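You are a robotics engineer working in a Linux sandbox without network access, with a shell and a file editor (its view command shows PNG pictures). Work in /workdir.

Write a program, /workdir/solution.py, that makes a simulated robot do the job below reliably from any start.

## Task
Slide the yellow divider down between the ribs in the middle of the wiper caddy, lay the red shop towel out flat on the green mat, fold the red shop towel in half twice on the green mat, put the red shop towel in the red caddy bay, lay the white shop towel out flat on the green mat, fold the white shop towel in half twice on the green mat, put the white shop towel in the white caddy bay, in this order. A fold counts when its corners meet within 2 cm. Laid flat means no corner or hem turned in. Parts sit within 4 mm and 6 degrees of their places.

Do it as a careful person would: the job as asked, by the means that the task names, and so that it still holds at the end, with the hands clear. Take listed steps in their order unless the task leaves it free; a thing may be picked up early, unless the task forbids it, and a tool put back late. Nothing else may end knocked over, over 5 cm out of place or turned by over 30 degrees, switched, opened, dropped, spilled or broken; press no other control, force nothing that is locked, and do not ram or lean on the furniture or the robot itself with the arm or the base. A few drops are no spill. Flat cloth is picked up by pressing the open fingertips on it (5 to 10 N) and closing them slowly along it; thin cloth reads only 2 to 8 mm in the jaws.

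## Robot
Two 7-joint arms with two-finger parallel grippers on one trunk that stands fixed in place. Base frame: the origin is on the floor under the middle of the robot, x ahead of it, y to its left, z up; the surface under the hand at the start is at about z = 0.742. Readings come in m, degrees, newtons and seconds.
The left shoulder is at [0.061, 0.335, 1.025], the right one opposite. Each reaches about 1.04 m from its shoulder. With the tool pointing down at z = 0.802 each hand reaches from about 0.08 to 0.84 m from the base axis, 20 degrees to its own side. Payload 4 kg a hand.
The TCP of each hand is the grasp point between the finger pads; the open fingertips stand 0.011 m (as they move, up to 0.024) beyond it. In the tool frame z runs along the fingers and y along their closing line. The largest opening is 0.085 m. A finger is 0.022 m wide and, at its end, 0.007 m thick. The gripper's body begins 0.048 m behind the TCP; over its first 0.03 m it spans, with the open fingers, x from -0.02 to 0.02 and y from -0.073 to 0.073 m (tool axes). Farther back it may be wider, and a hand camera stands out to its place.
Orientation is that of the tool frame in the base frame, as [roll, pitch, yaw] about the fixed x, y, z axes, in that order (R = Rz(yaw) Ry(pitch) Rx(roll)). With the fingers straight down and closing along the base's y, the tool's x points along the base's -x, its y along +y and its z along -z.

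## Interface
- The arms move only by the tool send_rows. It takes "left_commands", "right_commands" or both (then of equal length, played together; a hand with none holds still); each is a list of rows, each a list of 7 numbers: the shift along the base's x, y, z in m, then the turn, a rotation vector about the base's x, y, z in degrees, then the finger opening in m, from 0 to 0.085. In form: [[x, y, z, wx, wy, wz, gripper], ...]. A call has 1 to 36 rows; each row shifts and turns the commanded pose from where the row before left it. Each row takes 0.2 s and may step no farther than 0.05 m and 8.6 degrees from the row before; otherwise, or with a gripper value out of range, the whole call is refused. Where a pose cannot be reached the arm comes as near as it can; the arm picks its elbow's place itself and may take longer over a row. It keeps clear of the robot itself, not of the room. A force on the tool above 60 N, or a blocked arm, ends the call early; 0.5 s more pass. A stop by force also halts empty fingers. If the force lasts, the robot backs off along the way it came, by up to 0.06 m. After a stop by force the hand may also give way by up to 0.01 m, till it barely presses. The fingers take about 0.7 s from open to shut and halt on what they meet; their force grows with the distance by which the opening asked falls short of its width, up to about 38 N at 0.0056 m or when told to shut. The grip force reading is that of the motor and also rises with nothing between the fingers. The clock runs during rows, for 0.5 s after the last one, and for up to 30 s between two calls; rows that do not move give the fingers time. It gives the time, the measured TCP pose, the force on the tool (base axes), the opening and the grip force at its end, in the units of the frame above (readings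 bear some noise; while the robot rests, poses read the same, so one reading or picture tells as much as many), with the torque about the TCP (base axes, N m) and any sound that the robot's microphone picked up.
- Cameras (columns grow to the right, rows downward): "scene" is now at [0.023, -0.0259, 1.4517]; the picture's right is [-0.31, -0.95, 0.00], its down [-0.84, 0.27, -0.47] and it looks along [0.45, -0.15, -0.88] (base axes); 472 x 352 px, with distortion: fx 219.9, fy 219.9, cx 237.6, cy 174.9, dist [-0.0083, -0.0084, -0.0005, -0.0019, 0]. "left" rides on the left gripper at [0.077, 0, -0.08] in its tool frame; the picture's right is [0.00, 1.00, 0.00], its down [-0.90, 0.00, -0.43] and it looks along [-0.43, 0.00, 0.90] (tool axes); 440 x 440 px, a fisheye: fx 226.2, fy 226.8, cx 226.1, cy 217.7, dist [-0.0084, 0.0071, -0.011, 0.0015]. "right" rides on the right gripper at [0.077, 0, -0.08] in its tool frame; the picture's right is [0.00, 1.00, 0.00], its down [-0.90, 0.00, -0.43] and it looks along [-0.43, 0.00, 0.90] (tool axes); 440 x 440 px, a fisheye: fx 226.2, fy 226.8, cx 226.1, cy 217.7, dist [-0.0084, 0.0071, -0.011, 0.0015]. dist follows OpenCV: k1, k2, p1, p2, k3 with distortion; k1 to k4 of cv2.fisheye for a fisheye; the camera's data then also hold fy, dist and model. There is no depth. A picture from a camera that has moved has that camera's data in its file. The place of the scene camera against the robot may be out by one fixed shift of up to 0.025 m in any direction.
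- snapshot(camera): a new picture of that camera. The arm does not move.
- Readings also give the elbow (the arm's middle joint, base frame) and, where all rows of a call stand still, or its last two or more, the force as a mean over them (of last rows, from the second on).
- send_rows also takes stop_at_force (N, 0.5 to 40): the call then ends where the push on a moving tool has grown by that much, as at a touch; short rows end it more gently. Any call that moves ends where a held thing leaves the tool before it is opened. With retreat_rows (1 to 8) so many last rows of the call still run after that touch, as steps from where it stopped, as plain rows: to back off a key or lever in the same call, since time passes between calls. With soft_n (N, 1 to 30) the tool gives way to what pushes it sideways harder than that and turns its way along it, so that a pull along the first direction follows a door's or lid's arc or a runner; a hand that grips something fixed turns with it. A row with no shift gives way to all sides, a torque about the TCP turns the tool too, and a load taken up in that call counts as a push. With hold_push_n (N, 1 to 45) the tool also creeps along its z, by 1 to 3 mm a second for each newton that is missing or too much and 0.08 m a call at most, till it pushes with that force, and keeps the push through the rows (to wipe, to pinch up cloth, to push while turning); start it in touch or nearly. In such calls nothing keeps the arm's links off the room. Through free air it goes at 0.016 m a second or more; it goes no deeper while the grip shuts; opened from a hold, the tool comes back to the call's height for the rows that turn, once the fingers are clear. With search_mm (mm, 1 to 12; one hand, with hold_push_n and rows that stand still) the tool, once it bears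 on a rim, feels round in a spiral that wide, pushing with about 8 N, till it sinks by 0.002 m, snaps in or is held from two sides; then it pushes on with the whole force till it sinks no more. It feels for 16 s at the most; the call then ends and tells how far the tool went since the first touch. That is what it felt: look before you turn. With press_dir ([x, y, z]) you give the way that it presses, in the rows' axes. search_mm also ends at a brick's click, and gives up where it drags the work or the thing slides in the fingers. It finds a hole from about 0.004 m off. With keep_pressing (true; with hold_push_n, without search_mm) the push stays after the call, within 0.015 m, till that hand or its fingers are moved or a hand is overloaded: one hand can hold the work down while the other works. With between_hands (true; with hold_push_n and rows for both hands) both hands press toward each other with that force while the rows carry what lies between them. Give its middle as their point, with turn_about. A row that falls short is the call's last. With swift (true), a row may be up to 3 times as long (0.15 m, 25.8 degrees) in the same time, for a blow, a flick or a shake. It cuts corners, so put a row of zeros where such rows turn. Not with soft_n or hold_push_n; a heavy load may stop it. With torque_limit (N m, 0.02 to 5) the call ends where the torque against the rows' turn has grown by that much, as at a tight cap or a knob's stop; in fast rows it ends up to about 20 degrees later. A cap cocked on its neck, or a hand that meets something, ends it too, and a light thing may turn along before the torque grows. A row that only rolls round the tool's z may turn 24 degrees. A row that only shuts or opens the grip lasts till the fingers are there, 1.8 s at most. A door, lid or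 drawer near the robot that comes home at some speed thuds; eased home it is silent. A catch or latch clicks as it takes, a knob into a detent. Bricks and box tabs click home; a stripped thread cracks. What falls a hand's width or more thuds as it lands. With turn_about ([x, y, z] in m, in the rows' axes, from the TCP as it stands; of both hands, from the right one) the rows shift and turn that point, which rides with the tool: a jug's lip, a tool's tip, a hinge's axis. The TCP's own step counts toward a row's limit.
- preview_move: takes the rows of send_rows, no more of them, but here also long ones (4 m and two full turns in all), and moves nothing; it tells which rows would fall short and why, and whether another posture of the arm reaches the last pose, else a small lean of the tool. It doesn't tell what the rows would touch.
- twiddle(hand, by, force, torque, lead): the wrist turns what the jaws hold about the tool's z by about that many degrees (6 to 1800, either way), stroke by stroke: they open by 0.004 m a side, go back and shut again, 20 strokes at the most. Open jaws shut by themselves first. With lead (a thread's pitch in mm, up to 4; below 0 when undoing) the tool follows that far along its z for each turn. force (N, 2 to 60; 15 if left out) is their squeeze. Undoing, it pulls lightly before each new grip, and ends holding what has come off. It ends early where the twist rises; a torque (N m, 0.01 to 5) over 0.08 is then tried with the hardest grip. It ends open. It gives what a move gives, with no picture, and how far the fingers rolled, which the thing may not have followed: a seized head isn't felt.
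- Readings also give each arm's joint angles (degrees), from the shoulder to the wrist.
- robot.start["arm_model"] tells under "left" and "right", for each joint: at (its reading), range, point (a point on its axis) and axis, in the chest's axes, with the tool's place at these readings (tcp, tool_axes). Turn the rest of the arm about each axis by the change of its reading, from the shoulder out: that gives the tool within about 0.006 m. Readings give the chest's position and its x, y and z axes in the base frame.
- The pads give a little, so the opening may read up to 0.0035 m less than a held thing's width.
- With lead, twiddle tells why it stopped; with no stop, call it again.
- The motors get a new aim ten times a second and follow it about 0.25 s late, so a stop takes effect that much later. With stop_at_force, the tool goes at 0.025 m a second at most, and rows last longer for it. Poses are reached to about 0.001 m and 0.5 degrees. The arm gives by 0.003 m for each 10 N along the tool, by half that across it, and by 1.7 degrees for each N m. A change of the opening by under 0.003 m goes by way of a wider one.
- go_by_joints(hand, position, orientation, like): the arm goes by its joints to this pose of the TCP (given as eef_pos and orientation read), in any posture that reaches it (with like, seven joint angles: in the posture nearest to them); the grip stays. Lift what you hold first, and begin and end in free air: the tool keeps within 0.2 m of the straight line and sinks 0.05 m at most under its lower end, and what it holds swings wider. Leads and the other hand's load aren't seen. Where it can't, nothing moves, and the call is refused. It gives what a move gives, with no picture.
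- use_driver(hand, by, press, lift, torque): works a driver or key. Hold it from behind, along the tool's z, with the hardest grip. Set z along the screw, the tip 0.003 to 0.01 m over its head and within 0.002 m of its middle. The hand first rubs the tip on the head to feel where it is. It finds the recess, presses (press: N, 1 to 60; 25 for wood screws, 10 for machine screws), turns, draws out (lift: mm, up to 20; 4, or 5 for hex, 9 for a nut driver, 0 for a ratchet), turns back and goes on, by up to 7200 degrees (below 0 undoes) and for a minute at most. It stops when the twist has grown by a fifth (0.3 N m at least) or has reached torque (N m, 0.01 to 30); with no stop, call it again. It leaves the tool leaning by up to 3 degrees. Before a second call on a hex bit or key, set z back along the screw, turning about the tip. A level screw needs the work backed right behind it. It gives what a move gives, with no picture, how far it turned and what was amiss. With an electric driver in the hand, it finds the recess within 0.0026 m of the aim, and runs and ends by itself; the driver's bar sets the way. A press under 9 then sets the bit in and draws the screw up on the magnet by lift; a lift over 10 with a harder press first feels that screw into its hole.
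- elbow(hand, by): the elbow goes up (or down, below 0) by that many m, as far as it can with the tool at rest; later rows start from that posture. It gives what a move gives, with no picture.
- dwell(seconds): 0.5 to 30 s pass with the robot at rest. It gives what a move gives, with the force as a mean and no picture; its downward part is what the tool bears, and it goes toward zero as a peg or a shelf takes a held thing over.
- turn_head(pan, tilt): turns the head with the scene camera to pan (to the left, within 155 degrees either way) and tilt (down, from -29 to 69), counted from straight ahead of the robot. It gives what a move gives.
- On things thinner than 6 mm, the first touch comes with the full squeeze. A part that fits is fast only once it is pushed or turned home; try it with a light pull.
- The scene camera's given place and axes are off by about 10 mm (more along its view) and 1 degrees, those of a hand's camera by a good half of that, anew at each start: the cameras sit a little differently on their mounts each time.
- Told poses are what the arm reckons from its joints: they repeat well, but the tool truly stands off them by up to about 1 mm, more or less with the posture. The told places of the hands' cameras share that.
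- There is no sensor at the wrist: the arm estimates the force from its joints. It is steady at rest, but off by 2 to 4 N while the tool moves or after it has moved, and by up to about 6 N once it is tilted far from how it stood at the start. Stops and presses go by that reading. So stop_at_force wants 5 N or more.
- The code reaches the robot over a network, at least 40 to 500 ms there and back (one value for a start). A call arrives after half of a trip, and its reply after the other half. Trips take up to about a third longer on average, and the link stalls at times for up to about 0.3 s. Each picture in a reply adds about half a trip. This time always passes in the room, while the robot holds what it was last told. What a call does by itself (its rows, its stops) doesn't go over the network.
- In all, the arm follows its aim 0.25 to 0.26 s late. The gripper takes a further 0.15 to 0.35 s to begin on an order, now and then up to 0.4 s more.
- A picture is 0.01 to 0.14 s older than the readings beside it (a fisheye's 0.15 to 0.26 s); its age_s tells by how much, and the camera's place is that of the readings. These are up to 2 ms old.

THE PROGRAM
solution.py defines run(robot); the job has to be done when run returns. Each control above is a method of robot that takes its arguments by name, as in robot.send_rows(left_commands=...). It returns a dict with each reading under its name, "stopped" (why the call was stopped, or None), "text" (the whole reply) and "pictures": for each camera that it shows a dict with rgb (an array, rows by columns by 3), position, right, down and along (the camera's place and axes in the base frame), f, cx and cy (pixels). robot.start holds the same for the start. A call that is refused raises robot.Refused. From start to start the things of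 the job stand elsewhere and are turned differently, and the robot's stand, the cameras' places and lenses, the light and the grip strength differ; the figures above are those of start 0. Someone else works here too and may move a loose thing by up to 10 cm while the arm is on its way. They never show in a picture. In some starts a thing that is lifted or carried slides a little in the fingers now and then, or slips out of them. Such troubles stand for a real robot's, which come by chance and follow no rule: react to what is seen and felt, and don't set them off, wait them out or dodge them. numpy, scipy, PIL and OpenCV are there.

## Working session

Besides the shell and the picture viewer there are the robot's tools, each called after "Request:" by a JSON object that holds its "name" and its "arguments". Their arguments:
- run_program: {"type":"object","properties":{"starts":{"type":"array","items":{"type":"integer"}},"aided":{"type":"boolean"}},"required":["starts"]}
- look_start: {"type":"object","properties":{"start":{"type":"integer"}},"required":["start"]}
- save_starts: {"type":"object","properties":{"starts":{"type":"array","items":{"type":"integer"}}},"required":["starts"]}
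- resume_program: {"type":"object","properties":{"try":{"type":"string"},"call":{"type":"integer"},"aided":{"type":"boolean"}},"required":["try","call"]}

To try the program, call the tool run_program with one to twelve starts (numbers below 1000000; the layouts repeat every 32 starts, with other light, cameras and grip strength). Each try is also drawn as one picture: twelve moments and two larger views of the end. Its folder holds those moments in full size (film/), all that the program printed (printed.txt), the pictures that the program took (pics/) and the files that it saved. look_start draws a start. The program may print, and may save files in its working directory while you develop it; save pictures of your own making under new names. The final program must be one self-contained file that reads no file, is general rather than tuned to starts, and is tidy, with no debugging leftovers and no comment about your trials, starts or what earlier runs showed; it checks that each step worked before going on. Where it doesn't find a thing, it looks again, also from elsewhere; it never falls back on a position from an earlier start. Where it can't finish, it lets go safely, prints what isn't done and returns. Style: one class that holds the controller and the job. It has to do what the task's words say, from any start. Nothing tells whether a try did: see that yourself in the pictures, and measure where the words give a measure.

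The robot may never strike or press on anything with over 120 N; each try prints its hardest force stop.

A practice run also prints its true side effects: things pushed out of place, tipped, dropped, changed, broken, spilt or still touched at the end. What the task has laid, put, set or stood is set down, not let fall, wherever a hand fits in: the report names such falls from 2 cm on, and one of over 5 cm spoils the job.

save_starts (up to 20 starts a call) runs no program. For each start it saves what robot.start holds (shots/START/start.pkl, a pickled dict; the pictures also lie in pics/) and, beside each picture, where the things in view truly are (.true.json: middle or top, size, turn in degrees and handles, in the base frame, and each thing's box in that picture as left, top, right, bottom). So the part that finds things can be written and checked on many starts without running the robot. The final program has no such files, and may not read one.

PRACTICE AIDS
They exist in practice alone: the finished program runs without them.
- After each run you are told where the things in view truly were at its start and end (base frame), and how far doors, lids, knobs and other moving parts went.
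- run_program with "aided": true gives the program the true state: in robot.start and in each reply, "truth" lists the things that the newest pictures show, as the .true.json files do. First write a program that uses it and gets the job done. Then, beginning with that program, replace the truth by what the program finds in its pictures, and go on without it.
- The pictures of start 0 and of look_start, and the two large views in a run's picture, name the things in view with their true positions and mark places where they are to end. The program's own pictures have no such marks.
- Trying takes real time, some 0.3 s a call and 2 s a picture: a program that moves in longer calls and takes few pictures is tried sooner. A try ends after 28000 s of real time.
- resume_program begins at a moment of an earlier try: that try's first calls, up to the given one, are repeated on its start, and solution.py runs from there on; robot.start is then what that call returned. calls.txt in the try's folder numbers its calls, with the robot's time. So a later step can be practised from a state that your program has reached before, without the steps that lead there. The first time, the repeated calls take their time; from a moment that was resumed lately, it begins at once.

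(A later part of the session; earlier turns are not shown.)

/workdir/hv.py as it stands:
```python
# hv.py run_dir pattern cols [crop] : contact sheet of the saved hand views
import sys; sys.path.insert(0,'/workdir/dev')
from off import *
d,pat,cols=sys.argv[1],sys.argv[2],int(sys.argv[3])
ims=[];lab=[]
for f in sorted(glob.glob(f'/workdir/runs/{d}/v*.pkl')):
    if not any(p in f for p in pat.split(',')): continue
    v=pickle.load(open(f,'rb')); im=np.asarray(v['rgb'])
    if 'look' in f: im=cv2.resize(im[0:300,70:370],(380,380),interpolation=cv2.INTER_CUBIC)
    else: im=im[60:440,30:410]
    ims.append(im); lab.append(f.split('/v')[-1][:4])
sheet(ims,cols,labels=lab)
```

```bash
cd /workdir && cat src/50_towel.py src/60_spread.py src/70_fold.py
```

```text
    # ------------------------------------------------------------------ seeing the towels

    def towel_in(self, view, colour):
        """The outline of the towel that lies on the table or the mat, or None."""
        cell = 0.002
        rgb, seen, places = self.top_view(view, self.on_mat(0.1, 0.15), 0.55, MAT_Z + 0.002, cell)
        bare = (self.mask_of(rgb, "table") | self.mask_of(rgb, "green")) & seen
        room = np.zeros(seen.shape, np.uint8)
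        for patch in self.patches(cv2.erode(bare.astype(np.uint8), np.ones((3, 3))))[:1]:
            cv2.fillConvexPoly(room, cv2.convexHull(cv2.findNonZero(patch.astype(np.uint8))), 1)
        room = seen & (room > 0)
        if self.caddy is not None:
            away = self.unit(self.nearest_turn(self.caddy[2] + 90, self.bearing(self.caddy[:2] - self.mat[:2]), 180))
            room &= self.outside_box(places - 0.15 * away, self.caddy, CADDY_SIZE + 0.3) > 0.006
        cloth = (self.mask_of(rgb, colour) & room).astype(np.uint8)
        cloth = cv2.morphologyEx(cloth, cv2.MORPH_CLOSE, np.ones((3, 3)))
        cloth = cv2.morphologyEx(cloth, cv2.MORPH_OPEN, np.ones((2, 2)), anchor=(0, 0))
        for patch in self.patches(cloth, 0.008 / cell ** 2):
            rim = (cv2.dilate(patch.astype(np.uint8), np.ones((9, 9))) > 0) & ~patch
            if bare[rim].mean() > 0.5 and cloth[patch].mean() > 0.75 and patch.sum() * cell ** 2 < 0.11:
                return self.outline_of(view, patch, places)
        return None

    def outline_of(self, view, patch, places):
        """The border of a patch of the top view, each point moved onto the edge in the picture."""
        contour = cv2.findContours(patch.astype(np.uint8), cv2.RETR_EXTERNAL, cv2.CHAIN_APPROX_NONE)[0][0]
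        points = places[contour[:, 0, 1], contour[:, 0, 0]]
        along = np.roll(points, -3, axis=0) - np.roll(points, 3, axis=0)
        across = along[:, ::-1] * [1.0, -1.0] / (np.linalg.norm(along, axis=1, keepdims=True) + 1e-9)
        offsets = np.linspace(-0.007, 0.007, 29)
        probes = points[:, None] + offsets[:, None] * across[:, None]
        rgb, _ = self.sample(view, np.dstack([probes, np.full(probes.shape[:2], MAT_Z + 0.002)]))
        near, far = rgb[:, :3].mean(axis=1), rgb[:, -3:].mean(axis=1)
        share = np.einsum("ijk,ik->ij", rgb - near[:, None], far - near) / (np.sum((far - near) ** 2, axis=1) + 1e-6)[:, None]
        shifts = [np.interp(0.5, np.maximum.accumulate(row), offsets) for row in share]
        return gaussian_filter1d(points + np.clip(shifts, -0.004, 0.004)[:, None] * across, 0.7, axis=0, mode="wrap")

    def locate_towel(self, colour, place=None):
        """The towel's outline, seen from above."""
        def finder(view):
            return self.towel_in(view, colour)

        if place is None:
            place = self.search(finder, colour + " towel", self.survey[::-1]).mean(axis=0)
        return self.look_down_on(place, 0.38, finder, colour + " towel")[1]

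    @staticmethod
    def area_of(outline):
        return cv2.contourArea(np.float32(outline * 1000)) * 1e-6

    @staticmethod
    def depth_in(outline, point):
        """How far a point lies inside an outline."""
        return cv2.pointPolygonTest(np.float32(outline * 1000), (1000 * float(point[0]), 1000 * float(point[1])), True) / 1000

    def corners_of(self, outline):
        """The largest quadrilateral in the outline's hull: far left, near left, near right, far right."""
        hull = outline[cv2.convexHull(np.float32(outline * 1000), returnPoints=False)[:, 0]]
        spans = hull[None] - hull[:, None]
        areas = spans[:, :, None, 0] * spans[:, None, :, 1] - spans[:, :, None, 1] * spans[:, None, :, 0]
        first, third = np.unravel_index(np.argmax(np.ptp(areas, axis=2)), areas.shape[:2])
        corners = hull[[first, np.argmin(areas[first, third]), third, np.argmax(areas[first, third])]]
        return max((np.roll(corners, -k, axis=0) for k in range(4)),
                   key=lambda c: (c[0] + c[1] - c[2] - c[3])[1] + (c[0] + c[3] - c[1] - c[2])[0])

    @staticmethod
    def sides_of(corners):
        return np.linalg.norm(corners - np.roll(corners, -1, axis=0), axis=1)

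    def overhang(self, outline):
        """How far an outline stands out over the mat's edge."""
        return self.outside_box(outline, self.mat, MAT_SIZE).max()

    def tip_angles(self, outline):
        """The angle of the outline at each of its four corners; one that is turned in is blunt."""
        ahead, behind = np.roll(outline, 7, axis=0) - outline, np.roll(outline, -7, axis=0) - outline
        cosines = np.sum(ahead * behind, axis=1) / np.linalg.norm(ahead, axis=1) / np.linalg.norm(behind, axis=1)
        return np.degrees(np.arccos([cosines[np.linalg.norm(outline - corner, axis=1) < 0.008].max()
                                     for corner in self.corners_of(outline)]))

    def unevenness(self, outline):
        """How far the outline is from the whole square on the mat; up to 1 the towel lies flat."""
        return max((TOWEL_SIDE - self.sides_of(self.corners_of(outline)).min()) / 0.015,
                   (TOWEL_SIDE - np.sqrt(self.area_of(outline))) / 0.0095,
                   (self.tip_angles(outline).max() - 90) / 28, 1.2 + self.overhang(outline) / 0.01)

    # ------------------------------------------------------------------ pinching cloth

    def bite(self, outline, corner, outward, inward, tail):
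        """Where the jaws' middle goes at a corner, with up to `tail` of cloth beyond the outer
        finger. The jaws close along `outward`, and `inward` leads from the corner along that hem."""
        offsets = np.arange(0.05, -0.15, -0.002)
        for aside in np.arange(0.009, 0.06, 0.003):
            on = np.array([self.depth_in(outline, corner + aside * inward + k * outward) > 0 for k in offsets])
            hem = int(np.argmax(on))
            spare = 0.002 * np.argmin(np.r_[on[hem:], False]) - PINCH_GAP - 0.006
            if spare >= 0.005:
                return corner + (aside + 0.004) * inward + (offsets[hem] - min(tail, spare) - PINCH_GAP / 2) * outward
        return corner + 0.025 * (inward - outward)

    @staticmethod
    def fingertip(gap):
        """How far the fingertips stand beyond the TCP at this opening."""
        return FINGERTIP - 0.013 * (gap / OPEN) ** 2.5

    def tip_of(self, pose):
        return pose[:3] + self.rotation(pose).apply([0.0, 0.0, self.fingertip(pose[6])])

    def touching(self, hand, at, yaws, gap=PINCH_GAP, liked=0.0, tilt=(0.0, 0.0)):
        """The pose that sets both fingertips down at `at`. To reach it the hand may lean, but only
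        about the jaws' closing line, since both fingers have to bear on the cloth."""
        poses = []
        for lean, yaw in itertools.product(sorted(range(-24, 46, 3), key=lambda lean: abs(lean - liked)), yaws):
            pose = np.r_[at, MAT_Z + 0.003, yaw, lean * self.unit(yaw) + tilt, gap]
            pose[:3] -= self.rotation(pose).apply([0.0, 0.0, self.fingertip(gap)])
            edge = np.clip(lean / 10, -1, 1) * FINGER_WIDTH / 2 * np.cos(np.radians(lean))
            pose[:3] += np.r_[-0.6 * edge * self.unit(yaw), FINGER_WIDTH / 2 * abs(np.sin(np.radians(lean)))]
            poses.append(pose)
        return min(poses, key=lambda pose: max(self.overreach(hand, pose), 0.003))

    def still_there(self, hand, colour, outline):
        """Whether the hand's camera sees the towel where its outline was."""
        rgb, seen, places = self.top_view(self.shoot(hand), self.aim[hand], 0.09, MAT_Z + 0.006, 0.004)
        depth = np.apply_along_axis(lambda point: self.depth_in(outline, point), 2, places)
        bare = (self.mask_of(rgb, "table") | self.mask_of(rgb, "green"))[seen & (depth > 0.008)]
        cloth = self.mask_of(rgb, colour)[seen & (depth < -0.015) & (depth > -0.03)]
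        return bare.sum() <= 0.1 * bare.size and cloth.sum() <= 0.35 * cloth.size

    def pinch(self, colour, outline, grasps, push=8.0, drift=(0.0, 0.0)):
        """Presses the open fingertips of one or both hands on the cloth and draws them together."""
        goals = {hand: self.altered(grasps[hand], by=[0.0, 0.0, 0.06]) if hand in grasps else self.parking(hand)
                 for hand in HANDS}
        self.fly(settle=1, **goals)
        if not self.still_there(next(iter(grasps)), colour, outline):
            raise RuntimeError(f"the {colour} towel was not where it had been seen")
        self.move({**{hand: self.altered(pose, by=[0.0, 0.0, 0.012]) for hand, pose in grasps.items()}, "step": 0.02},
                  {**grasps, "step": 0.006})
        self.squeeze(grasps, push, drift)
        if min(map(self.gap, grasps)) < 0.001:
            raise RuntimeError(f"a pinch on the {colour} towel caught nothing")

    def squeeze(self, grasps, push, drift):
        """Shuts the jaws slowly while they press on the cloth, then eases off and grips firmly."""
        width = max(pose[6] for pose in grasps.values())
        for settle in (4, 1, 1):
            gap = max(map(self.gap, grasps))
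            legs = [{**self.raised(grasps, 0.0, gap), "rows": settle}]
            for left in np.linspace(gap, 0.0, max(int(gap / SQUEEZE_STEP), 1) + 1)[1:]:
                shift = np.r_[np.multiply(drift, (gap - left) / width), self.fingertip(left) - self.fingertip(gap)]
                legs.append({hand: self.altered(self.aim[hand], by=shift, gap=left) for hand in grasps})
            if self.attempt(*legs, hold_push_n=push) or max(map(self.gap, grasps)) < 0.012:
                break
        eased = {hand: self.altered(self.aim[hand], z=self.measured(hand)[2] + 0.001, gap=0.0) for hand in grasps}
        self.let_go({**eased, "rows": 2})
        for _ in range(2):
            weak = [hand for hand in grasps if self.now[hand + "_grasp_force"] < 13]
            if weak:
                self.attempt({hand: self.altered(eased[hand], gap=self.gap(hand) + 0.0032) for hand in weak},
                             {**{hand: eased[hand] for hand in weak}, "rows": 3})
        for hand in grasps:
            self.aim[hand][6] = 0.0

    def raised(self, hands, height, gap=None):
        return {hand: self.altered(self.aim[hand], by=[0.0, 0.0, height], gap=gap) for hand in hands}

    def carry(self, *legs):
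        """Moves with cloth in the jaws, and checks that it is still there."""
        hands = [hand for hand in HANDS if any(hand in leg for leg in legs)]
        if not self.attempt(*legs) or min(map(self.gap, hands)) < 0.0008:
            raise RuntimeError(self.now["stopped"] or "the cloth could not be carried there")

    def let_go(self, *legs, **options):
        """Plays legs in which the jaws give up the cloth, also past a stop for that very reason."""
        for leg in legs:
            if not self.attempt(leg, **options) and "left the tool" in (self.now["stopped"] or ""):
                self.attempt(leg, **options)

    # ------------------------------------------------------------------ spreading with one hand

    def towel_place(self):
        """Where on the mat a flat towel is best in reach of both hands."""
        return self.on_mat(np.clip((0.533 - self.mat[0]) / 3, -0.015, 0.015), np.clip(-self.mat[1] / 5, 0.0, 0.028))

    def tip_grasp(self, hand, outline, tip, outward, inward):
        outward = self.unit(self.bearing(outward))
        across = self.unit(self.nearest_turn(self.bearing(outward) + 90, self.bearing(inward), 180))
        yaws = [self.nearest_turn(self.bearing(outward) + 90, turn * SIDE[hand], 180) for turn in (80, 160)]
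        return self.touching(hand, self.bite(outline, tip, outward, across, 0.006), yaws)

    def drag(self, colour, outline):
        """Draws the towel onto the mat by its leading corner, which pulls the hems there straight."""
        middle = outline.mean(axis=0)
        hand = "left" if middle[1] > self.mat[1] - 0.03 else "right"
        lead = -SIDE[hand] * self.unit(self.mat[2] + 90)
        way = 1 if (middle - self.mat[:2]) @ self.unit(self.mat[2]) < 0.08 else -1
        ahead = way * self.unit(self.mat[2])
        corner = max(self.corners_of(outline), key=lambda point: point @ (ahead + lead))
        outward = self.unit(self.bearing(corner - middle)) + 0.7 * lead
        self.pinch(colour, outline, {hand: self.tip_grasp(hand, outline, corner, outward, -ahead)})
        self.carry({**self.raised([hand], 0.05), "step": 0.025})
        end = self.towel_place() + (0.09 - 0.015 * way) * ahead + 0.115 * lead
        entry = end - 0.235 * lead + np.clip((self.aim[hand][:2] - end) @ ahead, -0.2, 0.0) * ahead
        self.trail(hand, entry, 0.09, end)

    def shake_out(self, colour, outline, shunned):
        """Lifts the bunched towel by a tip till it hangs free, and trails it over the mat."""
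        middle, choices = outline.mean(axis=0), []
        for hand, tip in itertools.product(HANDS, self.corners_of(outline)):
            grasp = self.tip_grasp(hand, outline, tip, tip - middle, self.mat[:2] - tip)
            score = np.linalg.norm(tip - middle) + (tip - middle) @ [-0.1, 0.1] + 0.02 * SIDE[hand]
            score -= 20 * self.overreach(hand, grasp) + max(self.overhang(tip[None]), 0.0)
            score -= 0.1 * sum(np.linalg.norm(tip - place) < 0.03 for place in shunned)
            choices.append((score, hand, grasp, tip))
        _, hand, grasp, tip = max(choices, key=lambda choice: choice[0])
        shunned.append(tip)
        self.pinch(colour, outline, {hand: grasp})
        self.carry({**self.raised([hand], 0.15), "step": 0.03})
        self.hang_and_trail(hand)

    def hang_and_trail(self, hand):
        start, end = (0.26, -0.16) if hand == "left" else (-0.18, 0.21)
        left = self.unit(self.mat[2] + 90)
        self.trail(hand, self.towel_place() + start * left, 0.39, self.towel_place() + end * left)

    def trail(self, hand, entry, height, end):
        """Takes what the hand holds from over `entry` down to `end`, and lets it go there."""
        path = [[*entry, TOUCH_Z + height], [*(0.77 * end + 0.23 * entry), TOUCH_Z + 0.05], [*end, TOUCH_Z + 0.006]]
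        self.attempt(*({hand: self.reach(hand, point, self.aim[hand][3], 0.0), "step": 0.035} for point in path))
        if self.aim[hand][2] > TOUCH_Z + 0.03:
            self.attempt({hand: self.reach(hand, path[-1], self.aim[hand][3], 0.0), "step": 0.035})
        self.let_go({**self.raised([hand], 0.0, PINCH_GAP), "rows": 3})

    # ------------------------------------------------------------------ spreading with both hands

    @staticmethod
    def splay(spacing):
        """How far both hands lean apart at this spacing, so that their cameras stay clear."""
        return np.clip((0.235 - spacing) / 0.0034, 0.0, 24.0)

    def pair_places(self, ahead, spacing):
        middle = self.towel_place() + ahead * self.unit(self.mat[2])
        return {hand: middle + SIDE[hand] * spacing / 2 * self.unit(self.mat[2] + 90) for hand in HANDS}

    def pair_at(self, ahead, height, spacing, tilt=0.0):
        """Both hands side by side, `ahead` of the middle of the towel's place and this high over it."""
        yaws = {hand: self.mat[2] + 90 * SIDE[hand] for hand in HANDS}
        return {hand: self.reach(hand, [*at, TOUCH_Z + height], yaws[hand], 0.0,
                                 self.splay(spacing) * self.unit(yaws[hand]) + tilt * self.unit(self.mat[2]))
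                for hand, at in self.pair_places(ahead, spacing).items()}

    def spacing_of(self, poses):
        """The distance between the fingertips of both hands in these poses."""
        return np.linalg.norm((self.tip_of(poses["left"]) - self.tip_of(poses["right"]))[:2])

    def hem_grasps(self, outline, ends, way):
        """The pinches at the left and right ends of a far hem (way 1) or a near one (way -1)."""
        along = self.bearing(ends[0] - ends[1])
        places = [self.bite(outline, end, way * self.unit(along - 90), -SIDE[hand] * self.unit(along), TAIL)
                  for hand, end in zip(HANDS, ends)]
        splay = self.splay(np.linalg.norm(places[0] - places[1]))
        return {hand: self.touching(hand, at, [along - 90 + 90 * SIDE[hand]], liked=splay)
                for hand, at in zip(HANDS, places)}

    def choose_hem(self, outline, liked, shunned):
        """The way, the grasps and the middle of the edge that both hands can best take, or None."""
        choices = []
        for pair in itertools.combinations(self.corners_of(outline), 2):
            ends = np.array(sorted(pair, key=lambda point: -point[1]))
            along, length = self.bearing(ends[0] - ends[1]), np.linalg.norm(ends[0] - ends[1])
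            if abs(along - 90) > 55 or length < 0.19 or self.overhang(ends) > 0.06:
                continue
            beyond = (outline - ends[0]) @ self.unit(along - 90)
            way = 1 if beyond.max() < -beyond.min() else -1
            grasps = self.hem_grasps(outline, ends, way)
            tried = sum(np.linalg.norm(ends.mean(axis=0) - place) < 0.03 for place in shunned)
            if tried < 2 and self.spacing_of(grasps) > 0.16 and max(self.overreach(hand, grasps[hand]) for hand in HANDS) < 0.004:
                cost = abs(along - 90) / 45 + (way != liked) + abs(length - TOWEL_SIDE) / 0.05 + 0.5 * tried
                choices.append((cost + (way * beyond).max() / 0.05, way, grasps, ends.mean(axis=0)))
        return min(choices, key=lambda choice: choice[0])[1:] if choices else None

    def hang_and_lay(self, colour, outline, way, grasps):
        """Lifts the towel by two corners till it hangs free, draws it taut and lays it down."""
        spacing = self.spacing_of(grasps) - 0.012
        widest = TOWEL_SIDE - 0.023 if self.area_of(outline) > 0.8 * TOWEL_SIDE ** 2 else 0.36
        self.pinch(colour, outline, grasps)
        self.carry({**self.raised(HANDS, 0.03), "step": 0.015},
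                   self.pair_at(0.0, 0.2, spacing), self.pair_at(-0.19 * way, 0.29, spacing), {"rows": 2})
        if spacing < widest:
            self.attempt({**self.pair_at(-0.19 * way, 0.29, widest), "step": 0.003}, stop_at_force=7)
        spacing = self.spacing_of(self.aim) - 0.005
        tilt, retreat = LANDING
        self.carry({**self.pair_at(-0.19 * way, 0.26, spacing), "step": 0.02},
                   {**self.pair_at(0.02 * way, 0.055, spacing, -tilt * way), "step": 0.03},
                   {**self.pair_at((0.087 - TAIL + retreat) * way, TAIL + 0.004, spacing, -tilt * way), "step": 0.015},
                   {"rows": 1}, {**self.pair_at((0.087 - TAIL) * way, 0.003, spacing, -tilt * way), "step": 0.008})
        self.stroke_out(way, spacing)

    def stroke_out(self, way, spacing):
        """Presses the pinched hem on the mat and draws its pleat flat between the parting fingers."""
        def pressing(ahead, gap, wider=0.0):
            return {hand: self.touching(hand, at, [self.mat[2] + 90 * SIDE[hand]], gap, self.splay(spacing))
                    for hand, at in self.pair_places((ahead - TAIL) * way, spacing + wider).items()}

        self.carry(pressing(0.087, 0.0))
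        self.attempt({**pressing(0.087, 0.0), "rows": 4}, {**pressing(0.125, 0.04, 0.003), "rows": 7, "ramp": True},
                     {**pressing(0.142, 0.068, 0.005), "rows": 6, "ramp": True}, {"rows": 2}, hold_push_n=7)
        self.let_go({**self.raised(HANDS, 0.03, 0.068), "step": 0.015})

    def pull_apart(self, ends, length):
        """Presses a fingertip on each end of a diagonal and draws it out to this length."""
        along = self.unit(self.bearing(ends[0] - ends[1]))
        stroke = (length - np.linalg.norm(ends[0] - ends[1])) / 2

        def tips(out, height=0.0):
            return {hand: self.reach(hand, [*(end + SIDE[hand] * (out - 0.033) * along), TOUCH_Z + height], 90 * SIDE[hand], 0.0)
                    for hand, end in zip(HANDS, ends)}

        self.fly(**tips(0.0, 0.025))
        self.move({**tips(0.0), "step": 0.01})
        self.attempt({**tips(0.0), "rows": 4}, {**tips(stroke + 0.003), "step": 0.003}, {"rows": 1},
                     hold_push_n=8, press_dir=[0.0, 0.0, -1.0])
        self.move({**tips(stroke, -0.002)}, {**tips(stroke, 0.03), "step": 0.01})

    def square_up(self, colour, outline):
        """Draws out the short diagonal of a towel that lies askew; gives its new outline."""
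        corners = self.corners_of(outline)
        short, long = sorted((corners[[0, 2]], corners[[1, 3]]), key=lambda ends: np.linalg.norm(ends[0] - ends[1]))
        if np.linalg.norm(long[0] - long[1]) - np.linalg.norm(short[0] - short[1]) < 0.012:
            return outline
        self.pull_apart(short, 0.428)
        return self.locate_towel(colour, outline.mean(axis=0))

    def give_up_cloth(self):
        """Lays down on the mat whatever cloth the hands hold, and opens them."""
        holding = [hand for hand in HANDS if self.aim[hand][6] == 0.0 and self.gap(hand) > 0.0008]
        raised = [hand for hand in holding if self.aim[hand][2] > TOUCH_Z + 0.05]
        if len(raised) == 1:
            hand, other = raised[0], OTHER[raised[0]]
            self.attempt({other: self.altered(self.aim[other], z=max(self.aim[other][2], TRAVEL_Z), gap=OPEN)})
            self.attempt({other: self.parking(other)})
            self.hang_and_trail(hand)
        elif raised:
            self.attempt({**self.pair_at(0.08, 0.01, self.spacing_of(self.aim)), "step": 0.03})
        self.let_go({**{hand: self.altered(self.aim[hand], gap=max(self.aim[hand][6], PINCH_GAP))
                        for hand in HANDS}, "rows": 3})

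    def spread(self, colour, place=None, way=1):
        """Lays the towel out flat on the mat and gives its outline."""
        shunned, best, idle = [], 0.0, 0
        for turn in range(24):
            outline = self.locate_towel(colour, place)
            if self.unevenness(outline) < 1.0 + 0.05 * max(turn - 8, 0):
                outline = self.square_up(colour, outline)
                if self.unevenness(outline) < 1.15 + 0.05 * max(turn - 8, 0):
                    return outline
            openness = self.area_of(outline) / TOWEL_SIDE ** 2
            idle = 0 if openness > min(best + 0.03, 0.75) else idle + 1
            best = max(best, openness)
            hem = self.choose_hem(outline, way, shunned) if idle < 4 else None
            try:
                if hem is not None:
                    shunned.append(hem[2])
                    self.hang_and_lay(colour, outline, *hem[:2])
                elif self.overhang(outline.mean(axis=0)[None]) > 0.0:
                    self.drag(colour, outline)
                else:
                    best = 0.0
                    self.shake_out(colour, outline, shunned)
                place, way, shunned = self.towel_place(), 1 if hem is None else -hem[0], []
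            except RuntimeError as trouble:
                print(f"Spreading the {colour} towel again: {trouble}")
                self.give_up_cloth()
                place = outline.mean(axis=0)
        raise RuntimeError(f"the {colour} towel could not be laid flat")

    # ------------------------------------------------------------------ folding

    def bay(self, colour):
        return self.caddy[:2] + BAY_OFFSET * (1 if colour == "red" else -1) * self.unit(self.caddy[2])

    def strip_place(self, colour):
        """The middle and the bearing of the halved towel: in reach, and pointing at its bay."""
        bay = self.bay(colour)
        middle = self.on_mat(np.clip(np.clip(bay[0], 0.5, 0.57) - self.mat[0], -0.06, 0.05),
                             np.clip(-0.06 - self.mat[1], -0.025, 0.025))
        return middle, self.mat[2] + 90 + np.clip(130 * (bay[0] - middle[0]), -12.0, 20.0)

    def fold_once(self, colour, outline):
        """Lifts the flat towel by its middle line and lays the halves down, hems away from the robot."""
        far_left, near_left, near_right, far_right = self.corners_of(outline)
        ends = (far_left + near_left) / 2, (far_right + near_right) / 2
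        along = self.bearing(ends[0] - ends[1])
        grasps = {hand: self.touching(hand, end + (self.depth_in(outline, end) - 0.014) * SIDE[hand] * self.unit(along),
                                      [along - 90 + 90 * SIDE[hand]]) for hand, end in zip(HANDS, ends)}
        self.pinch(colour, outline, grasps, FOLD_PUSH)
        middle, along = self.strip_place(colour)
        heading, drop = self.unit(along + 90), (TOWEL_SIDE - PINCH_GAP) / 2
        fold = middle + (TOWEL_SIDE / 4 - PINCH_GAP / 2) * heading
        aside = (self.spacing_of(grasps) + 0.007) / 2 * self.unit(along)

        def poses(ahead, height, tilt, gap=0.0):
            return {hand: self.reach(hand, [*(fold + ahead * heading + SIDE[hand] * aside), TOUCH_Z + height],
                                     along - 90 + 90 * SIDE[hand], gap, tilt * heading) for hand in HANDS}

        self.carry({**self.raised(HANDS, drop + 0.015), "step": 0.02},
                   {**poses(-drop - 0.022, drop + 0.03, 0), "step": 0.025}, {"rows": 3},
                   {**poses(-drop - 0.012, drop + 0.002, 0), "step": 0.02},
                   {**poses(-drop / 2, drop / 2 + 0.01, 15), "step": 0.015},
                   {**poses(-0.015, 0.025, 30), "step": 0.015}, {**poses(0.0, 0.006, 30), "step": 0.01})
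        self.let_go({**poses(0.0, 0.009, 30, 0.021), "rows": 3, "ramp": True},
                    {**poses(0.028, 0.042, 30, 0.021), "step": 0.01})
        return self.locate_towel(colour, middle)

    def fold_again(self, colour, outline):
        """Takes the strip by its right end and turns that over onto the left end."""
        still, _, near, corner = self.corners_of(outline)
        way = self.bearing(still - corner)
        heading, out = self.unit(way), self.unit(way - 90)
        self.frame = still, way
        edge = corner + END_ASIDE * self.unit(self.bearing(near - corner))
        edge -= self.depth_in(outline, edge) * heading
        grasp = self.touching("right", edge + (END_GAP / 2 - END_BEYOND) * heading, [way - 270], END_GAP,
                              tilt=-END_LEAN * heading)
        self.pinch(colour, outline, {"right": grasp}, END_PUSH, END_DRIFT * (END_GAP / 2 - 0.003) * heading)
        self.phase('pinched')
        start = self.tip_of(self.aim["right"])[:2]
        end = still + ((edge - corner) @ out + END_AIM[1]) * out + (END_AIM[0] + END_BEYOND - END_GAP) * heading

        def pose(share, height, tilt, gap=0.0, farther=0.0):
            at = start + share * (end - start) + farther * heading
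            return {"right": self.reach("right", [*at, TOUCH_Z + height], way - 270, gap, tilt * END_TILT * heading)}

        self.carry({**pose(0.04, 0.025, 0), "step": 0.01}, {**pose(0.2, 0.7 * END_APEX, 0), "step": 0.015}, {"rows": 1})
        self.phase('top')
        self.carry({**pose(0.45, END_APEX, 0.15), "step": 0.015}, {**pose(0.62, 0.9 * END_APEX, 0.5), "step": 0.015}, {**pose(0.85, 0.55 * END_APEX, 0.85), "step": 0.015},
                   {**pose(1.0, 0.012, 1.0), "step": 0.01})
        self.phase('laid')
        self.let_go({**pose(1.0, 0.02, 1.0, 0.04), "rows": 4, "ramp": True},
                    {**pose(1.0, 0.024, 1.0, 0.04, 0.03), "step": 0.008},
                    {**pose(1.0, 0.062, 0.7, 0.04, 0.045), "step": 0.01})
        return self.close_look(colour, still - 0.05 * (heading + out), 'F2')

    def close_look(self, colour, place, tag):
        view, outline = self.look_down_on(place, 0.22, lambda view: self.towel_in(view, colour), colour + " towel")
        self.phase(tag, False)
        return outline

    # ------------------------------------------------------------------ stowing

    def stow(self, colour, outline):
        """Lifts the folded towel by its four corners together and trails it into its bay."""
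        way = self.box_of(outline, self.strip_place(colour)[1] - 90)[2] + 45
        outward = self.unit(way)
        ahead = outline @ outward
        tip = outline[ahead > ahead.max() - 0.012].mean(axis=0)
        tip += (ahead.max() - tip @ outward) * outward
        grasp = self.touching("right", tip + (0.004 - CORNER_GAP / 2) * outward, [way - 270], CORNER_GAP,
                              tilt=CORNER_LEAN * outward)
        self.pinch(colour, outline, {"right": grasp}, CORNER_PUSH, -END_DRIFT * (CORNER_GAP / 2 - 0.003) * outward)
        self.phase('taken')
        start = self.tip_of(self.aim["right"])[:2]
        heading = self.nearest_turn(self.caddy[2] + 45, 45.0 if colour == "red" else 135.0, 90)

        def pose(at, way, height, tilt, gap=0.0):
            return {"right": self.reach("right", [*at, TOUCH_Z + height], way - 270, gap, tilt * self.unit(way))}

        def over_bay(ahead, *rest):
            return pose(self.bay(colour) + ahead * self.unit(heading), heading, *rest)

        self.carry({**pose(start - 0.01 * outward, way, 0.04, 5), "step": 0.012})
        self.phase('lifted')
        self.carry({**pose(start - 0.05 * outward, way, 0.14, 5), "step": 0.02},
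                   {**pose(start - 0.08 * outward, way, 0.24, 0), "step": 0.02},
                   {**over_bay(-0.09, 0.25, 0), "step": 0.025}, {"rows": 3})
        self.phase('hung')
        self.carry({**over_bay(-0.085, 0.15, 10), "step": 0.015}, {**over_bay(-0.025, 0.09, CORNER_TILT), "step": 0.012})
        self.phase('half')
        self.carry({**over_bay(0.035, 0.035, CORNER_TILT), "step": 0.012}, {**over_bay(0.055, 0.012, CORNER_TILT), "step": 0.008})
        self.phase('in')
        self.let_go({**over_bay(0.055, 0.016, CORNER_TILT, 0.03), "rows": 4, "ramp": True},
                    {**over_bay(0.075, 0.03, CORNER_TILT, 0.03), "step": 0.008},
                    {**over_bay(0.095, 0.07, CORNER_TILT, 0.03), "step": 0.01})
        self.look("right", self.looking_at("right", self.bay(colour), 0.22))
        self.phase('stowed', False)
```

```bash
cd /workdir && cat dev/devbase.py dev/which.py dev/state.py dev/phase.py dev/ph2.py dev/b1.py dev/p1.py; cat mk.sh last.sh
```

```text
import time, traceback, pickle
np.set_printoptions(precision=4, suppress=True, linewidth=220)


class Spy:
    """Counts and logs the robot's calls."""
    def __init__(s, robot, log):
        s._r = robot; s._log = log; s.n = 0; s.start = robot.start; s.Refused = robot.Refused; s.truth = {}; s.t = 0
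        s.see(robot.start)
    def see(s, r):
        for t in r.get('truth', []) or []:
            s.truth[t['name']] = t
    def __getattr__(s, name):
        f = getattr(s._r, name)
        def call(**kw):
            r = f(**kw); s.n += 1; s.see(r); s.t = r.get('t', s.t)
            if name != 'snapshot' and 't' in r:
                import inspect
                who = [x.function for x in inspect.stack(0)[1:7] if x.function not in ('attempt', 'move', 'call')][:2]
                out = f"[{s.n}] t={r['t']} {'<'.join(who)}"
                for h in HANDS:
                    if h + '_commands' in kw or kw.get('hand') == h:
                        out += f" | {h[0]}{len(kw.get(h + '_commands', []))} {r[h+'_eef_pos']} F={r[h+'_wrist_force']} gap={r[h+'_finger_gap']*1000:.1f} g={r[h+'_grasp_force']} j7={r[h+'_joint angles'][6]:.0f}"
                extra = [l for l in r['text'].split('\n') if not l.startswith(('t:', 'left_', 'right_', 'chest', 'head', 'left joints allow', 'right joints allow', 'stops so far'))]
                s._log(out, *(['!!'] + extra if extra else []))
            return r
        return call


class Dev(TowelJob):
    def __init__(s, robot):
        s.logf = open('log.txt', 'w')
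        spy = Spy(robot, s.log)
        if 'left_eef_pos' not in robot.start:
            spy.start = spy.dwell(seconds=0.5)
        super().__init__(spy)
        s.shots = 0
    def log(s, *a):
        print(*a, file=s.logf, flush=True)
    def resume(s):
        for h in HANDS:
            g = 0.0 if s.now[h + '_grasp_force'] > 6 else min(OPEN, s.gap(h))
            s.aim[h] = s.measured(h, SIDE[h] * (145 - s.now[h + '_joint angles'][6]), g)
    def shoot(s, camera):
        v = super().shoot(camera)
        s.keep(v)
        return v
    def keep(s, v):
        import inspect
        who = inspect.stack(0)[2].function
        if who in ('_phase', 'state'): who += '_' + inspect.stack(0)[2].frame.f_locals['tag'].replace(' ', '')
        if who == 'look' and inspect.stack(0)[4].function == 'close_look': who += '_' + inspect.stack(0)[4].frame.f_locals['tag']
        if who == 'look' and inspect.stack(0)[3].function == 'stow': who += '_stowed'
        d = {k: x for k, x in v.items() if k not in ('image', 'free')}
        d.update(truth=dict(s.robot.truth), mount=dict(s.mount_error), mat=s.mat, caddy=s.caddy, gaps={h: s.gap(h) for h in HANDS}, aim={h: s.aim[h].copy() for h in HANDS}, now={k: x for k, x in s.now.items() if k not in ('pictures', 'truth', 'text')}, who=who)
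        pickle.dump(d, open(f'v{s.robot.n:04d}_{v["camera"]}_{who}.pkl', 'wb'))
        s.log(f'[{s.robot.n}] shoot', v['camera'], who)
    def locate_towel(s, colour, place=None):
        o = super().locate_towel(colour, place); s.tw(colour, 'seen'); return o
    def T(s, name):
        return s.robot.truth.get(name)
    def tw(s, name, tag=''):
        t = s.T(name + ' shop towel')
        if t:
            s.log('   TRUTH', tag, name, t['own_corners'], 'open', t['lies_open'], 'top', t['top_z'])
            return np.array(t['own_corners'])


def trace(*names):
    for name in names:
        def make(name):
            base = getattr(TowelJob, name)
            def wrapped(s, *a, **k):
                r = base(s, *a, **k)
                def short(x):
                    if isinstance(x, Rotation): return str(np.round(x.as_euler('xyz', degrees=True), 2))
                    if isinstance(x, (tuple, list)): return '(' + ', '.join(short(y) for y in x) + ')'
                    if isinstance(x, dict): return '{..}'
                    if isinstance(x, np.ndarray) and x.size > 24: return f'<{x.shape}>'
                    if isinstance(x, float): return f'{x:.4f}'
                    return str(x).replace('\n', '')
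                s.log(f'   >> {name}{short(a)} = {short(r)}')
                return r
            return wrapped
        setattr(Dev, name, make(name))
STARTS = {0: [0.4483, 0.1056, 1.0644], 1: [0.4152, 0.1977, 1.0816], 2: [0.4117, 0.2041, 1.0783], 3: [0.4648, 0.2818, 1.075], 4: [0.4865, 0.2421, 1.0557], 5: [0.5036, 0.203, 0.9941], 6: [0.4649, 0.2811, 1.0601], 7: [0.4351, 0.15, 1.0672], 8: [0.5326, 0.1048, 1.007], 9: [0.505, 0.2755, 1.0309], 10: [0.507, 0.1956, 1.0284], 11: [0.4424, 0.1254, 1.0382], 12: [0.4249, 0.1749, 1.0634], 13: [0.4826, 0.2495, 1.0455], 14: [0.5162, 0.3409, 0.9929], 15: [0.5327, 0.1052, 1.0098], 16: [0.4899, 0.2349, 1.0527], 17: [0.422, 0.1827, 1.0804], 18: [0.5272, 0.1305, 0.9813], 19: [0.4273, 0.169, 1.0799], 20: [0.4764, 0.2627, 1.0024], 21: [0.5089, 0.1896, 0.9987], 22: [0.4901, 0.2345, 1.0525], 23: [0.3744, 0.0352, 1.012], 24: [0.5093, 0.1885, 1.0417], 25: [0.5026, 0.2041, 1.0075], 26: [0.4301, 0.1629, 1.0677], 27: [0.4487, 0.1005, 1.0349], 28: [0.5146, 0.1744, 1.0076], 29: [0.4425, 0.1242, 1.0508], 30: [0.4855, 0.2443, 1.05], 31: [0.469, 0.2756, 1.0458]}
def which(robot):
    p = np.array(robot.start['left_eef_pos'])
    return min(STARTS, key=lambda k: np.linalg.norm(p - STARTS[k]))


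STATES = []
STATES.append((2, [0.5673, -0.0988, 1.0392, 0.4507, 0.5497, 1.0135], [0.58312, -0.04028, 0.15707], [0.62111, -0.37607, 0.18594], [0.00574, 0.00064, 0.00237, 0.00024, 0.00272, -0.0008], [0.00211, 0.00282, 0.00653, 0.00998, -0.00151, 0.00939]))
def resumed(robot):
    j = Dev(robot); j.resume()
    here = np.array(list(j.now['right_eef_pos']) + list(j.now['left_eef_pos']))
    k, _, mat, caddy, l, r = min(STATES, key=lambda s: np.linalg.norm(here - s[1]))
    j.mat, j.caddy, j.mount_error = np.array(mat), np.array(caddy), {'left': np.array(l), 'right': np.array(r)}
    return j, k

def corners_log(j, colour, tag):
    t = j.T(colour + ' shop towel'); c = np.array(t['own_corners']) * 1000
    d = sorted(np.linalg.norm(a - b) for a, b in itertools.combinations(c, 2))
    j.log('   PHASE', tag, colour, 'd', np.round(d), 'rel', ' '.join(str((p - np.r_[c[:, :2].mean(axis=0), 742]).round().astype(int)) for p in c), 'top', t['top_z'], 'open', t['lies_open'])
    return d
def geo(j, colour, tag):
    t = j.T(colour + ' shop towel'); a = 1000 * np.array(t['own_corners'])
    j.log('   GEO', tag, 'sides', np.linalg.norm(a - np.roll(a, -1, 0), axis=1).round(), 'diag', np.round([np.linalg.norm(a[0] - a[2]), np.linalg.norm(a[1] - a[3])]), 'mid', a.mean(axis=0).round(), 'z', (a[:, 2] - 742).round(), 'top', t['top_z'], 'open', t['lies_open'])
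PHASES = 'right'
def _phase(j, tag):
    if PHASES == 'scene': j.robot.snapshot(camera='scene')
    elif PHASES: j.shoot(PHASES)
    if PHASES: corners_log(j, j.colour, tag)
Dev.phase = _phase

def spread_of(j):
    a = np.array(j.T(j.colour + ' shop towel')['own_corners'])
    return sorted(1000 * np.linalg.norm(p - q) for p, q in itertools.combinations(a, 2))
def _phase(j, tag, shoot=True):
    if shoot: j.shoot('right')
    t = j.T(j.colour + ' shop towel'); a = np.array(t['own_corners'])
    still, way = j.frame
    if tag == 'F1':
        u = (a[:, :2] - still) @ j.unit(way); left = u > u.mean()
        j.order = sorted(range(4), key=lambda i: (not left[i], a[i, 2] * (1 if left[i] else -1)))
    a = a[j.order]
    if tag in ('lifted', 'hung', 'half', 'in', 'stowed'): still, way = a[0, :2], 90.0
    u, v = 1000 * (a[:, :2] - still) @ j.unit(way), 1000 * (a[:, :2] - still) @ j.unit(way - 90)
    d = spread_of(j)
    j.log('   PHASE', tag, 'max %.0f' % (d[1] if tag == 'F1' else d[-1]), 'head', u.round(), 'out', v.round(), 'z', (1000 * a[:, 2] - 742).round(), 'top', t['top_z'], 'open', t['lies_open'], 'gap %.1f %.1f' % (1000 * j.gap('left'), 1000 * j.gap('right')))
Dev.phase = _phase


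import random
G = globals()
def vary(j, **choices):
    picked = {k: random.choice(v) for k, v in choices.items()}
    G.update(picked); j.log('   VAR', picked)
def wrap(name, **choices):
    base = getattr(TowelJob, name)
    def f(s, *a, **k):
        if choices: vary(s, **choices)
        s.log('   DO', name, *[x for x in a if isinstance(x, int)])
        if s.robot.t > LIMIT and name in ('hang_and_lay', 'drag', 'shake_out'): raise TimeoutError
        return base(s, *a, **k)
    setattr(Dev, name, f)
def spread_of(j):
    a = np.array(j.T(j.colour + ' shop towel')['own_corners'])
    return sorted(1000 * np.linalg.norm(p - q) for p, q in itertools.combinations(a, 2))
def _phase(j, tag, shoot=True):
    if shoot: j.shoot('right')
    t = j.T(j.colour + ' shop towel'); a = np.array(t['own_corners'])
    still, way = j.frame
    if tag == 'F1':
        u = (a[:, :2] - still) @ j.unit(way); left = u > u.mean()
        j.order = sorted(range(4), key=lambda i: (not left[i], a[i, 2] * (1 if left[i] else -1)))
    a = a[j.order]
    if tag in ('lined', 'in', 'stowed'): still, way = a[0, :2], 90.0
    u, v = 1000 * (a[:, :2] - still) @ j.unit(way), 1000 * (a[:, :2] - still) @ j.unit(way - 90)
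    d = spread_of(j)
    j.log('   PHASE', tag, 'max %.0f' % (d[1] if tag == 'F1' else d[-1]), 'head', u.round(), 'out', v.round(), 'z', (1000 * a[:, 2] - 742).round(), 'top', t['top_z'], 'open', t['lies_open'], 'gap %.1f' % (1000 * j.gap('right')))
Dev.phase = _phase
Dev.unevenness = lambda s, o: s.log('   unevenness =', TowelJob.unevenness(s, o)) or TowelJob.unevenness(s, o) / EASY
def run(robot):
    j = Dev(robot)
    k = which(robot)
    colours = ['red', 'white'][::1 if k % 2 == 0 or DIVIDER else -1]
    try:
        j.find_mat()
        for h in HANDS: j.unwind(h)
        for h in HANDS: j.calibrate(h)
        if DIVIDER:
            try: j.insert_divider()
            except RuntimeError as e: j.log('   TROUBLE', e); j.give_up_cloth()
        else: j.locate_caddy()
        for colour in colours:
            j.colour = colour
            place, way = None, 1
            while True:
                o = j.spread(colour, place, way); geo(j, colour, 'flat')
                place, way = j.towel_place(), 1
                try:
                    o = j.fold_once(colour, o)
                    c = j.corners_of(o); j.frame = c[0], j.bearing(c[0] - c[3]); j.phase('F1', False)
                    if spread_of(j)[1] > 25: continue
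                    o = j.fold_again(colour, o)
                    if spread_of(j)[-1] > 35: continue
                    j.stow(colour, o)
                    break
                except RuntimeError as e:
                    j.log('   TROUBLE', e); j.give_up_cloth()
        j.log('DONE')
    except Exception:
        j.log(traceback.format_exc())
    j.fly(**{h: j.parking(h) for h in HANDS})
LIMIT, EASY, DIVIDER = 560, 1.15, False
for n in ('hang_and_lay', 'drag', 'shake_out', 'pull_apart', 'fold_once', 'stow'): wrap(n)
wrap('fold_again', END_BEYOND=[0.006, -0.007], END_LEAN=[2.0, 5.0], END_TILT=[20.0, 35.0], END_APEX=[0.08, 0.11])
#!/bin/bash
# mk.sh experiment-files...
cd /workdir; cat src/[0-8]*.py dev/devbase.py dev/which.py "$@" > solution.py; python3 -m py_compile solution.py; date
#!/bin/bash
cd /workdir; date; d=$(ls runs | tail -n 1); echo $d; cut -c1-330 runs/$d/log.txt | grep 'STATE\|PHASE\|!!\|Error\|line '; python3 hv.py $d ${1:-state,look} ${2:-6}; cp pics/m.png pics/$d.png
```

Request:
{"name": "resume_program", "arguments": {"try": "058_start2", "call": 137, "aided": true}}

```text
start 2: the program ran to its end; ended at 382 s after 28 calls; force stops 0; side effects: none; picture: runs/061_start2/film.png
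truly, at the start (base frame, m): yellow divider middle [0.848, -0.038, 0.774], turned -89.0 degrees; red shop towel middle [0.525, 0.362, 0.754], its own corners [[0.45, 0.425, 0.747], [0.475, 0.34, 0.766], [0.622, 0.301, 0.741], [0.58, 0.447, 0.741]], 27% lying open; green mat top [0.583, -0.04, 0.742], turned -90.0 degrees; red caddy bay top [0.72, -0.375, 0.744], turned -90.0 degrees; white shop towel middle [0.758, 0.326, 0.751], its own corners [[0.697, 0.214, 0.742], [0.844, 0.247, 0.741], [0.828, 0.402, 0.74], [0.708, 0.394, 0.759]], 33% lying open; white caddy bay top [0.52, -0.375, 0.744], turned -90.0 degrees; wiper caddy middle [0.62, -0.375, 0.762], turned -90.0 degrees
truly, at the end (base frame, m): yellow divider middle [0.848, -0.038, 0.774], turned -89.0 degrees; red shop towel middle [0.724, -0.365, 0.754], its own corners [[0.811, -0.383, 0.745], [0.794, -0.311, 0.754], [0.797, -0.293, 0.746], [0.736, -0.341, 0.746]], 27% lying open; green mat top [0.583, -0.04, 0.742], turned -90.0 degrees; red caddy bay top [0.72, -0.375, 0.744], turned -90.0 degrees; white shop towel middle [0.758, 0.326, 0.751], its own corners [[0.701, 0.207, 0.741], [0.844, 0.247, 0.741], [0.828, 0.402, 0.74], [0.707, 0.394, 0.76]], 34% lying open; white caddy bay top [0.52, -0.375, 0.744], turned -90.0 degrees; wiper caddy middle [0.62, -0.375, 0.762], turned -90.0 degrees
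```

```bash
cd /workdir && ./last.sh phase,look 4
```

```text
061_start2
   PHASE F2 max 17 head [-14. -13.  -9.  -2.] out [-10.  -7.  -6.  -1.] z [ 1.  2. 17.  8.] top 0.765 open 0.27 gap 85.1 85.1
   PHASE taken max 7 head [-31. -31. -30. -29.] out [-25. -23. -28. -30.] z [0. 1. 1. 1.] top 0.766 open 0.25 gap 85.1 2.3
   PHASE F2 max 14 head [-20. -18. -10. -11.] out [-14.  -9.  -6.  -9.] z [1. 1. 6. 1.] top 0.765 open 0.27 gap 85.1 85.1
   PHASE taken max 17 head [-23. -26. -24. -10.] out [-22. -25. -21. -24.] z [ 0.  1. 11.  1.] top 0.769 open 0.24 gap 85.1 2.3
   PHASE lifted max 37 head [  0.  -5. -10.   9.] out [  0. -25.  -8. -22.] z [ 1. 13. 36. 16.] top 0.8 open 0.24 gap 85.1 2.3
   PHASE hung max 209 head [  0.  -4. -16.   6.] out [  0. -62. -45. -60.] z [ 54. 236. 257. 237.] top 1.017 open 0.15 gap 85.1 2.3
   PHASE half max 109 head [ 0. 15.  4. 25.] out [  0. -52. -34. -50.] z [  3.  83. 106.  86.] top 0.867 open 0.19 gap 85.1 2.3
   PHASE in max 99 head [ 0. 44. 71. 91.] out [  0. -72. -30. -38.] z [ 3.  2. 11.  5.] top 0.8 open 0.23 gap 85.1 2.3
   PHASE stowed max 91 head [ 0. 42. 72. 90.] out [  0. -75. -17. -14.] z [ 3.  4. 12.  4.] top 0.781 open 0.27 gap 85.1 85.1
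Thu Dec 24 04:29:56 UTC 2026
```

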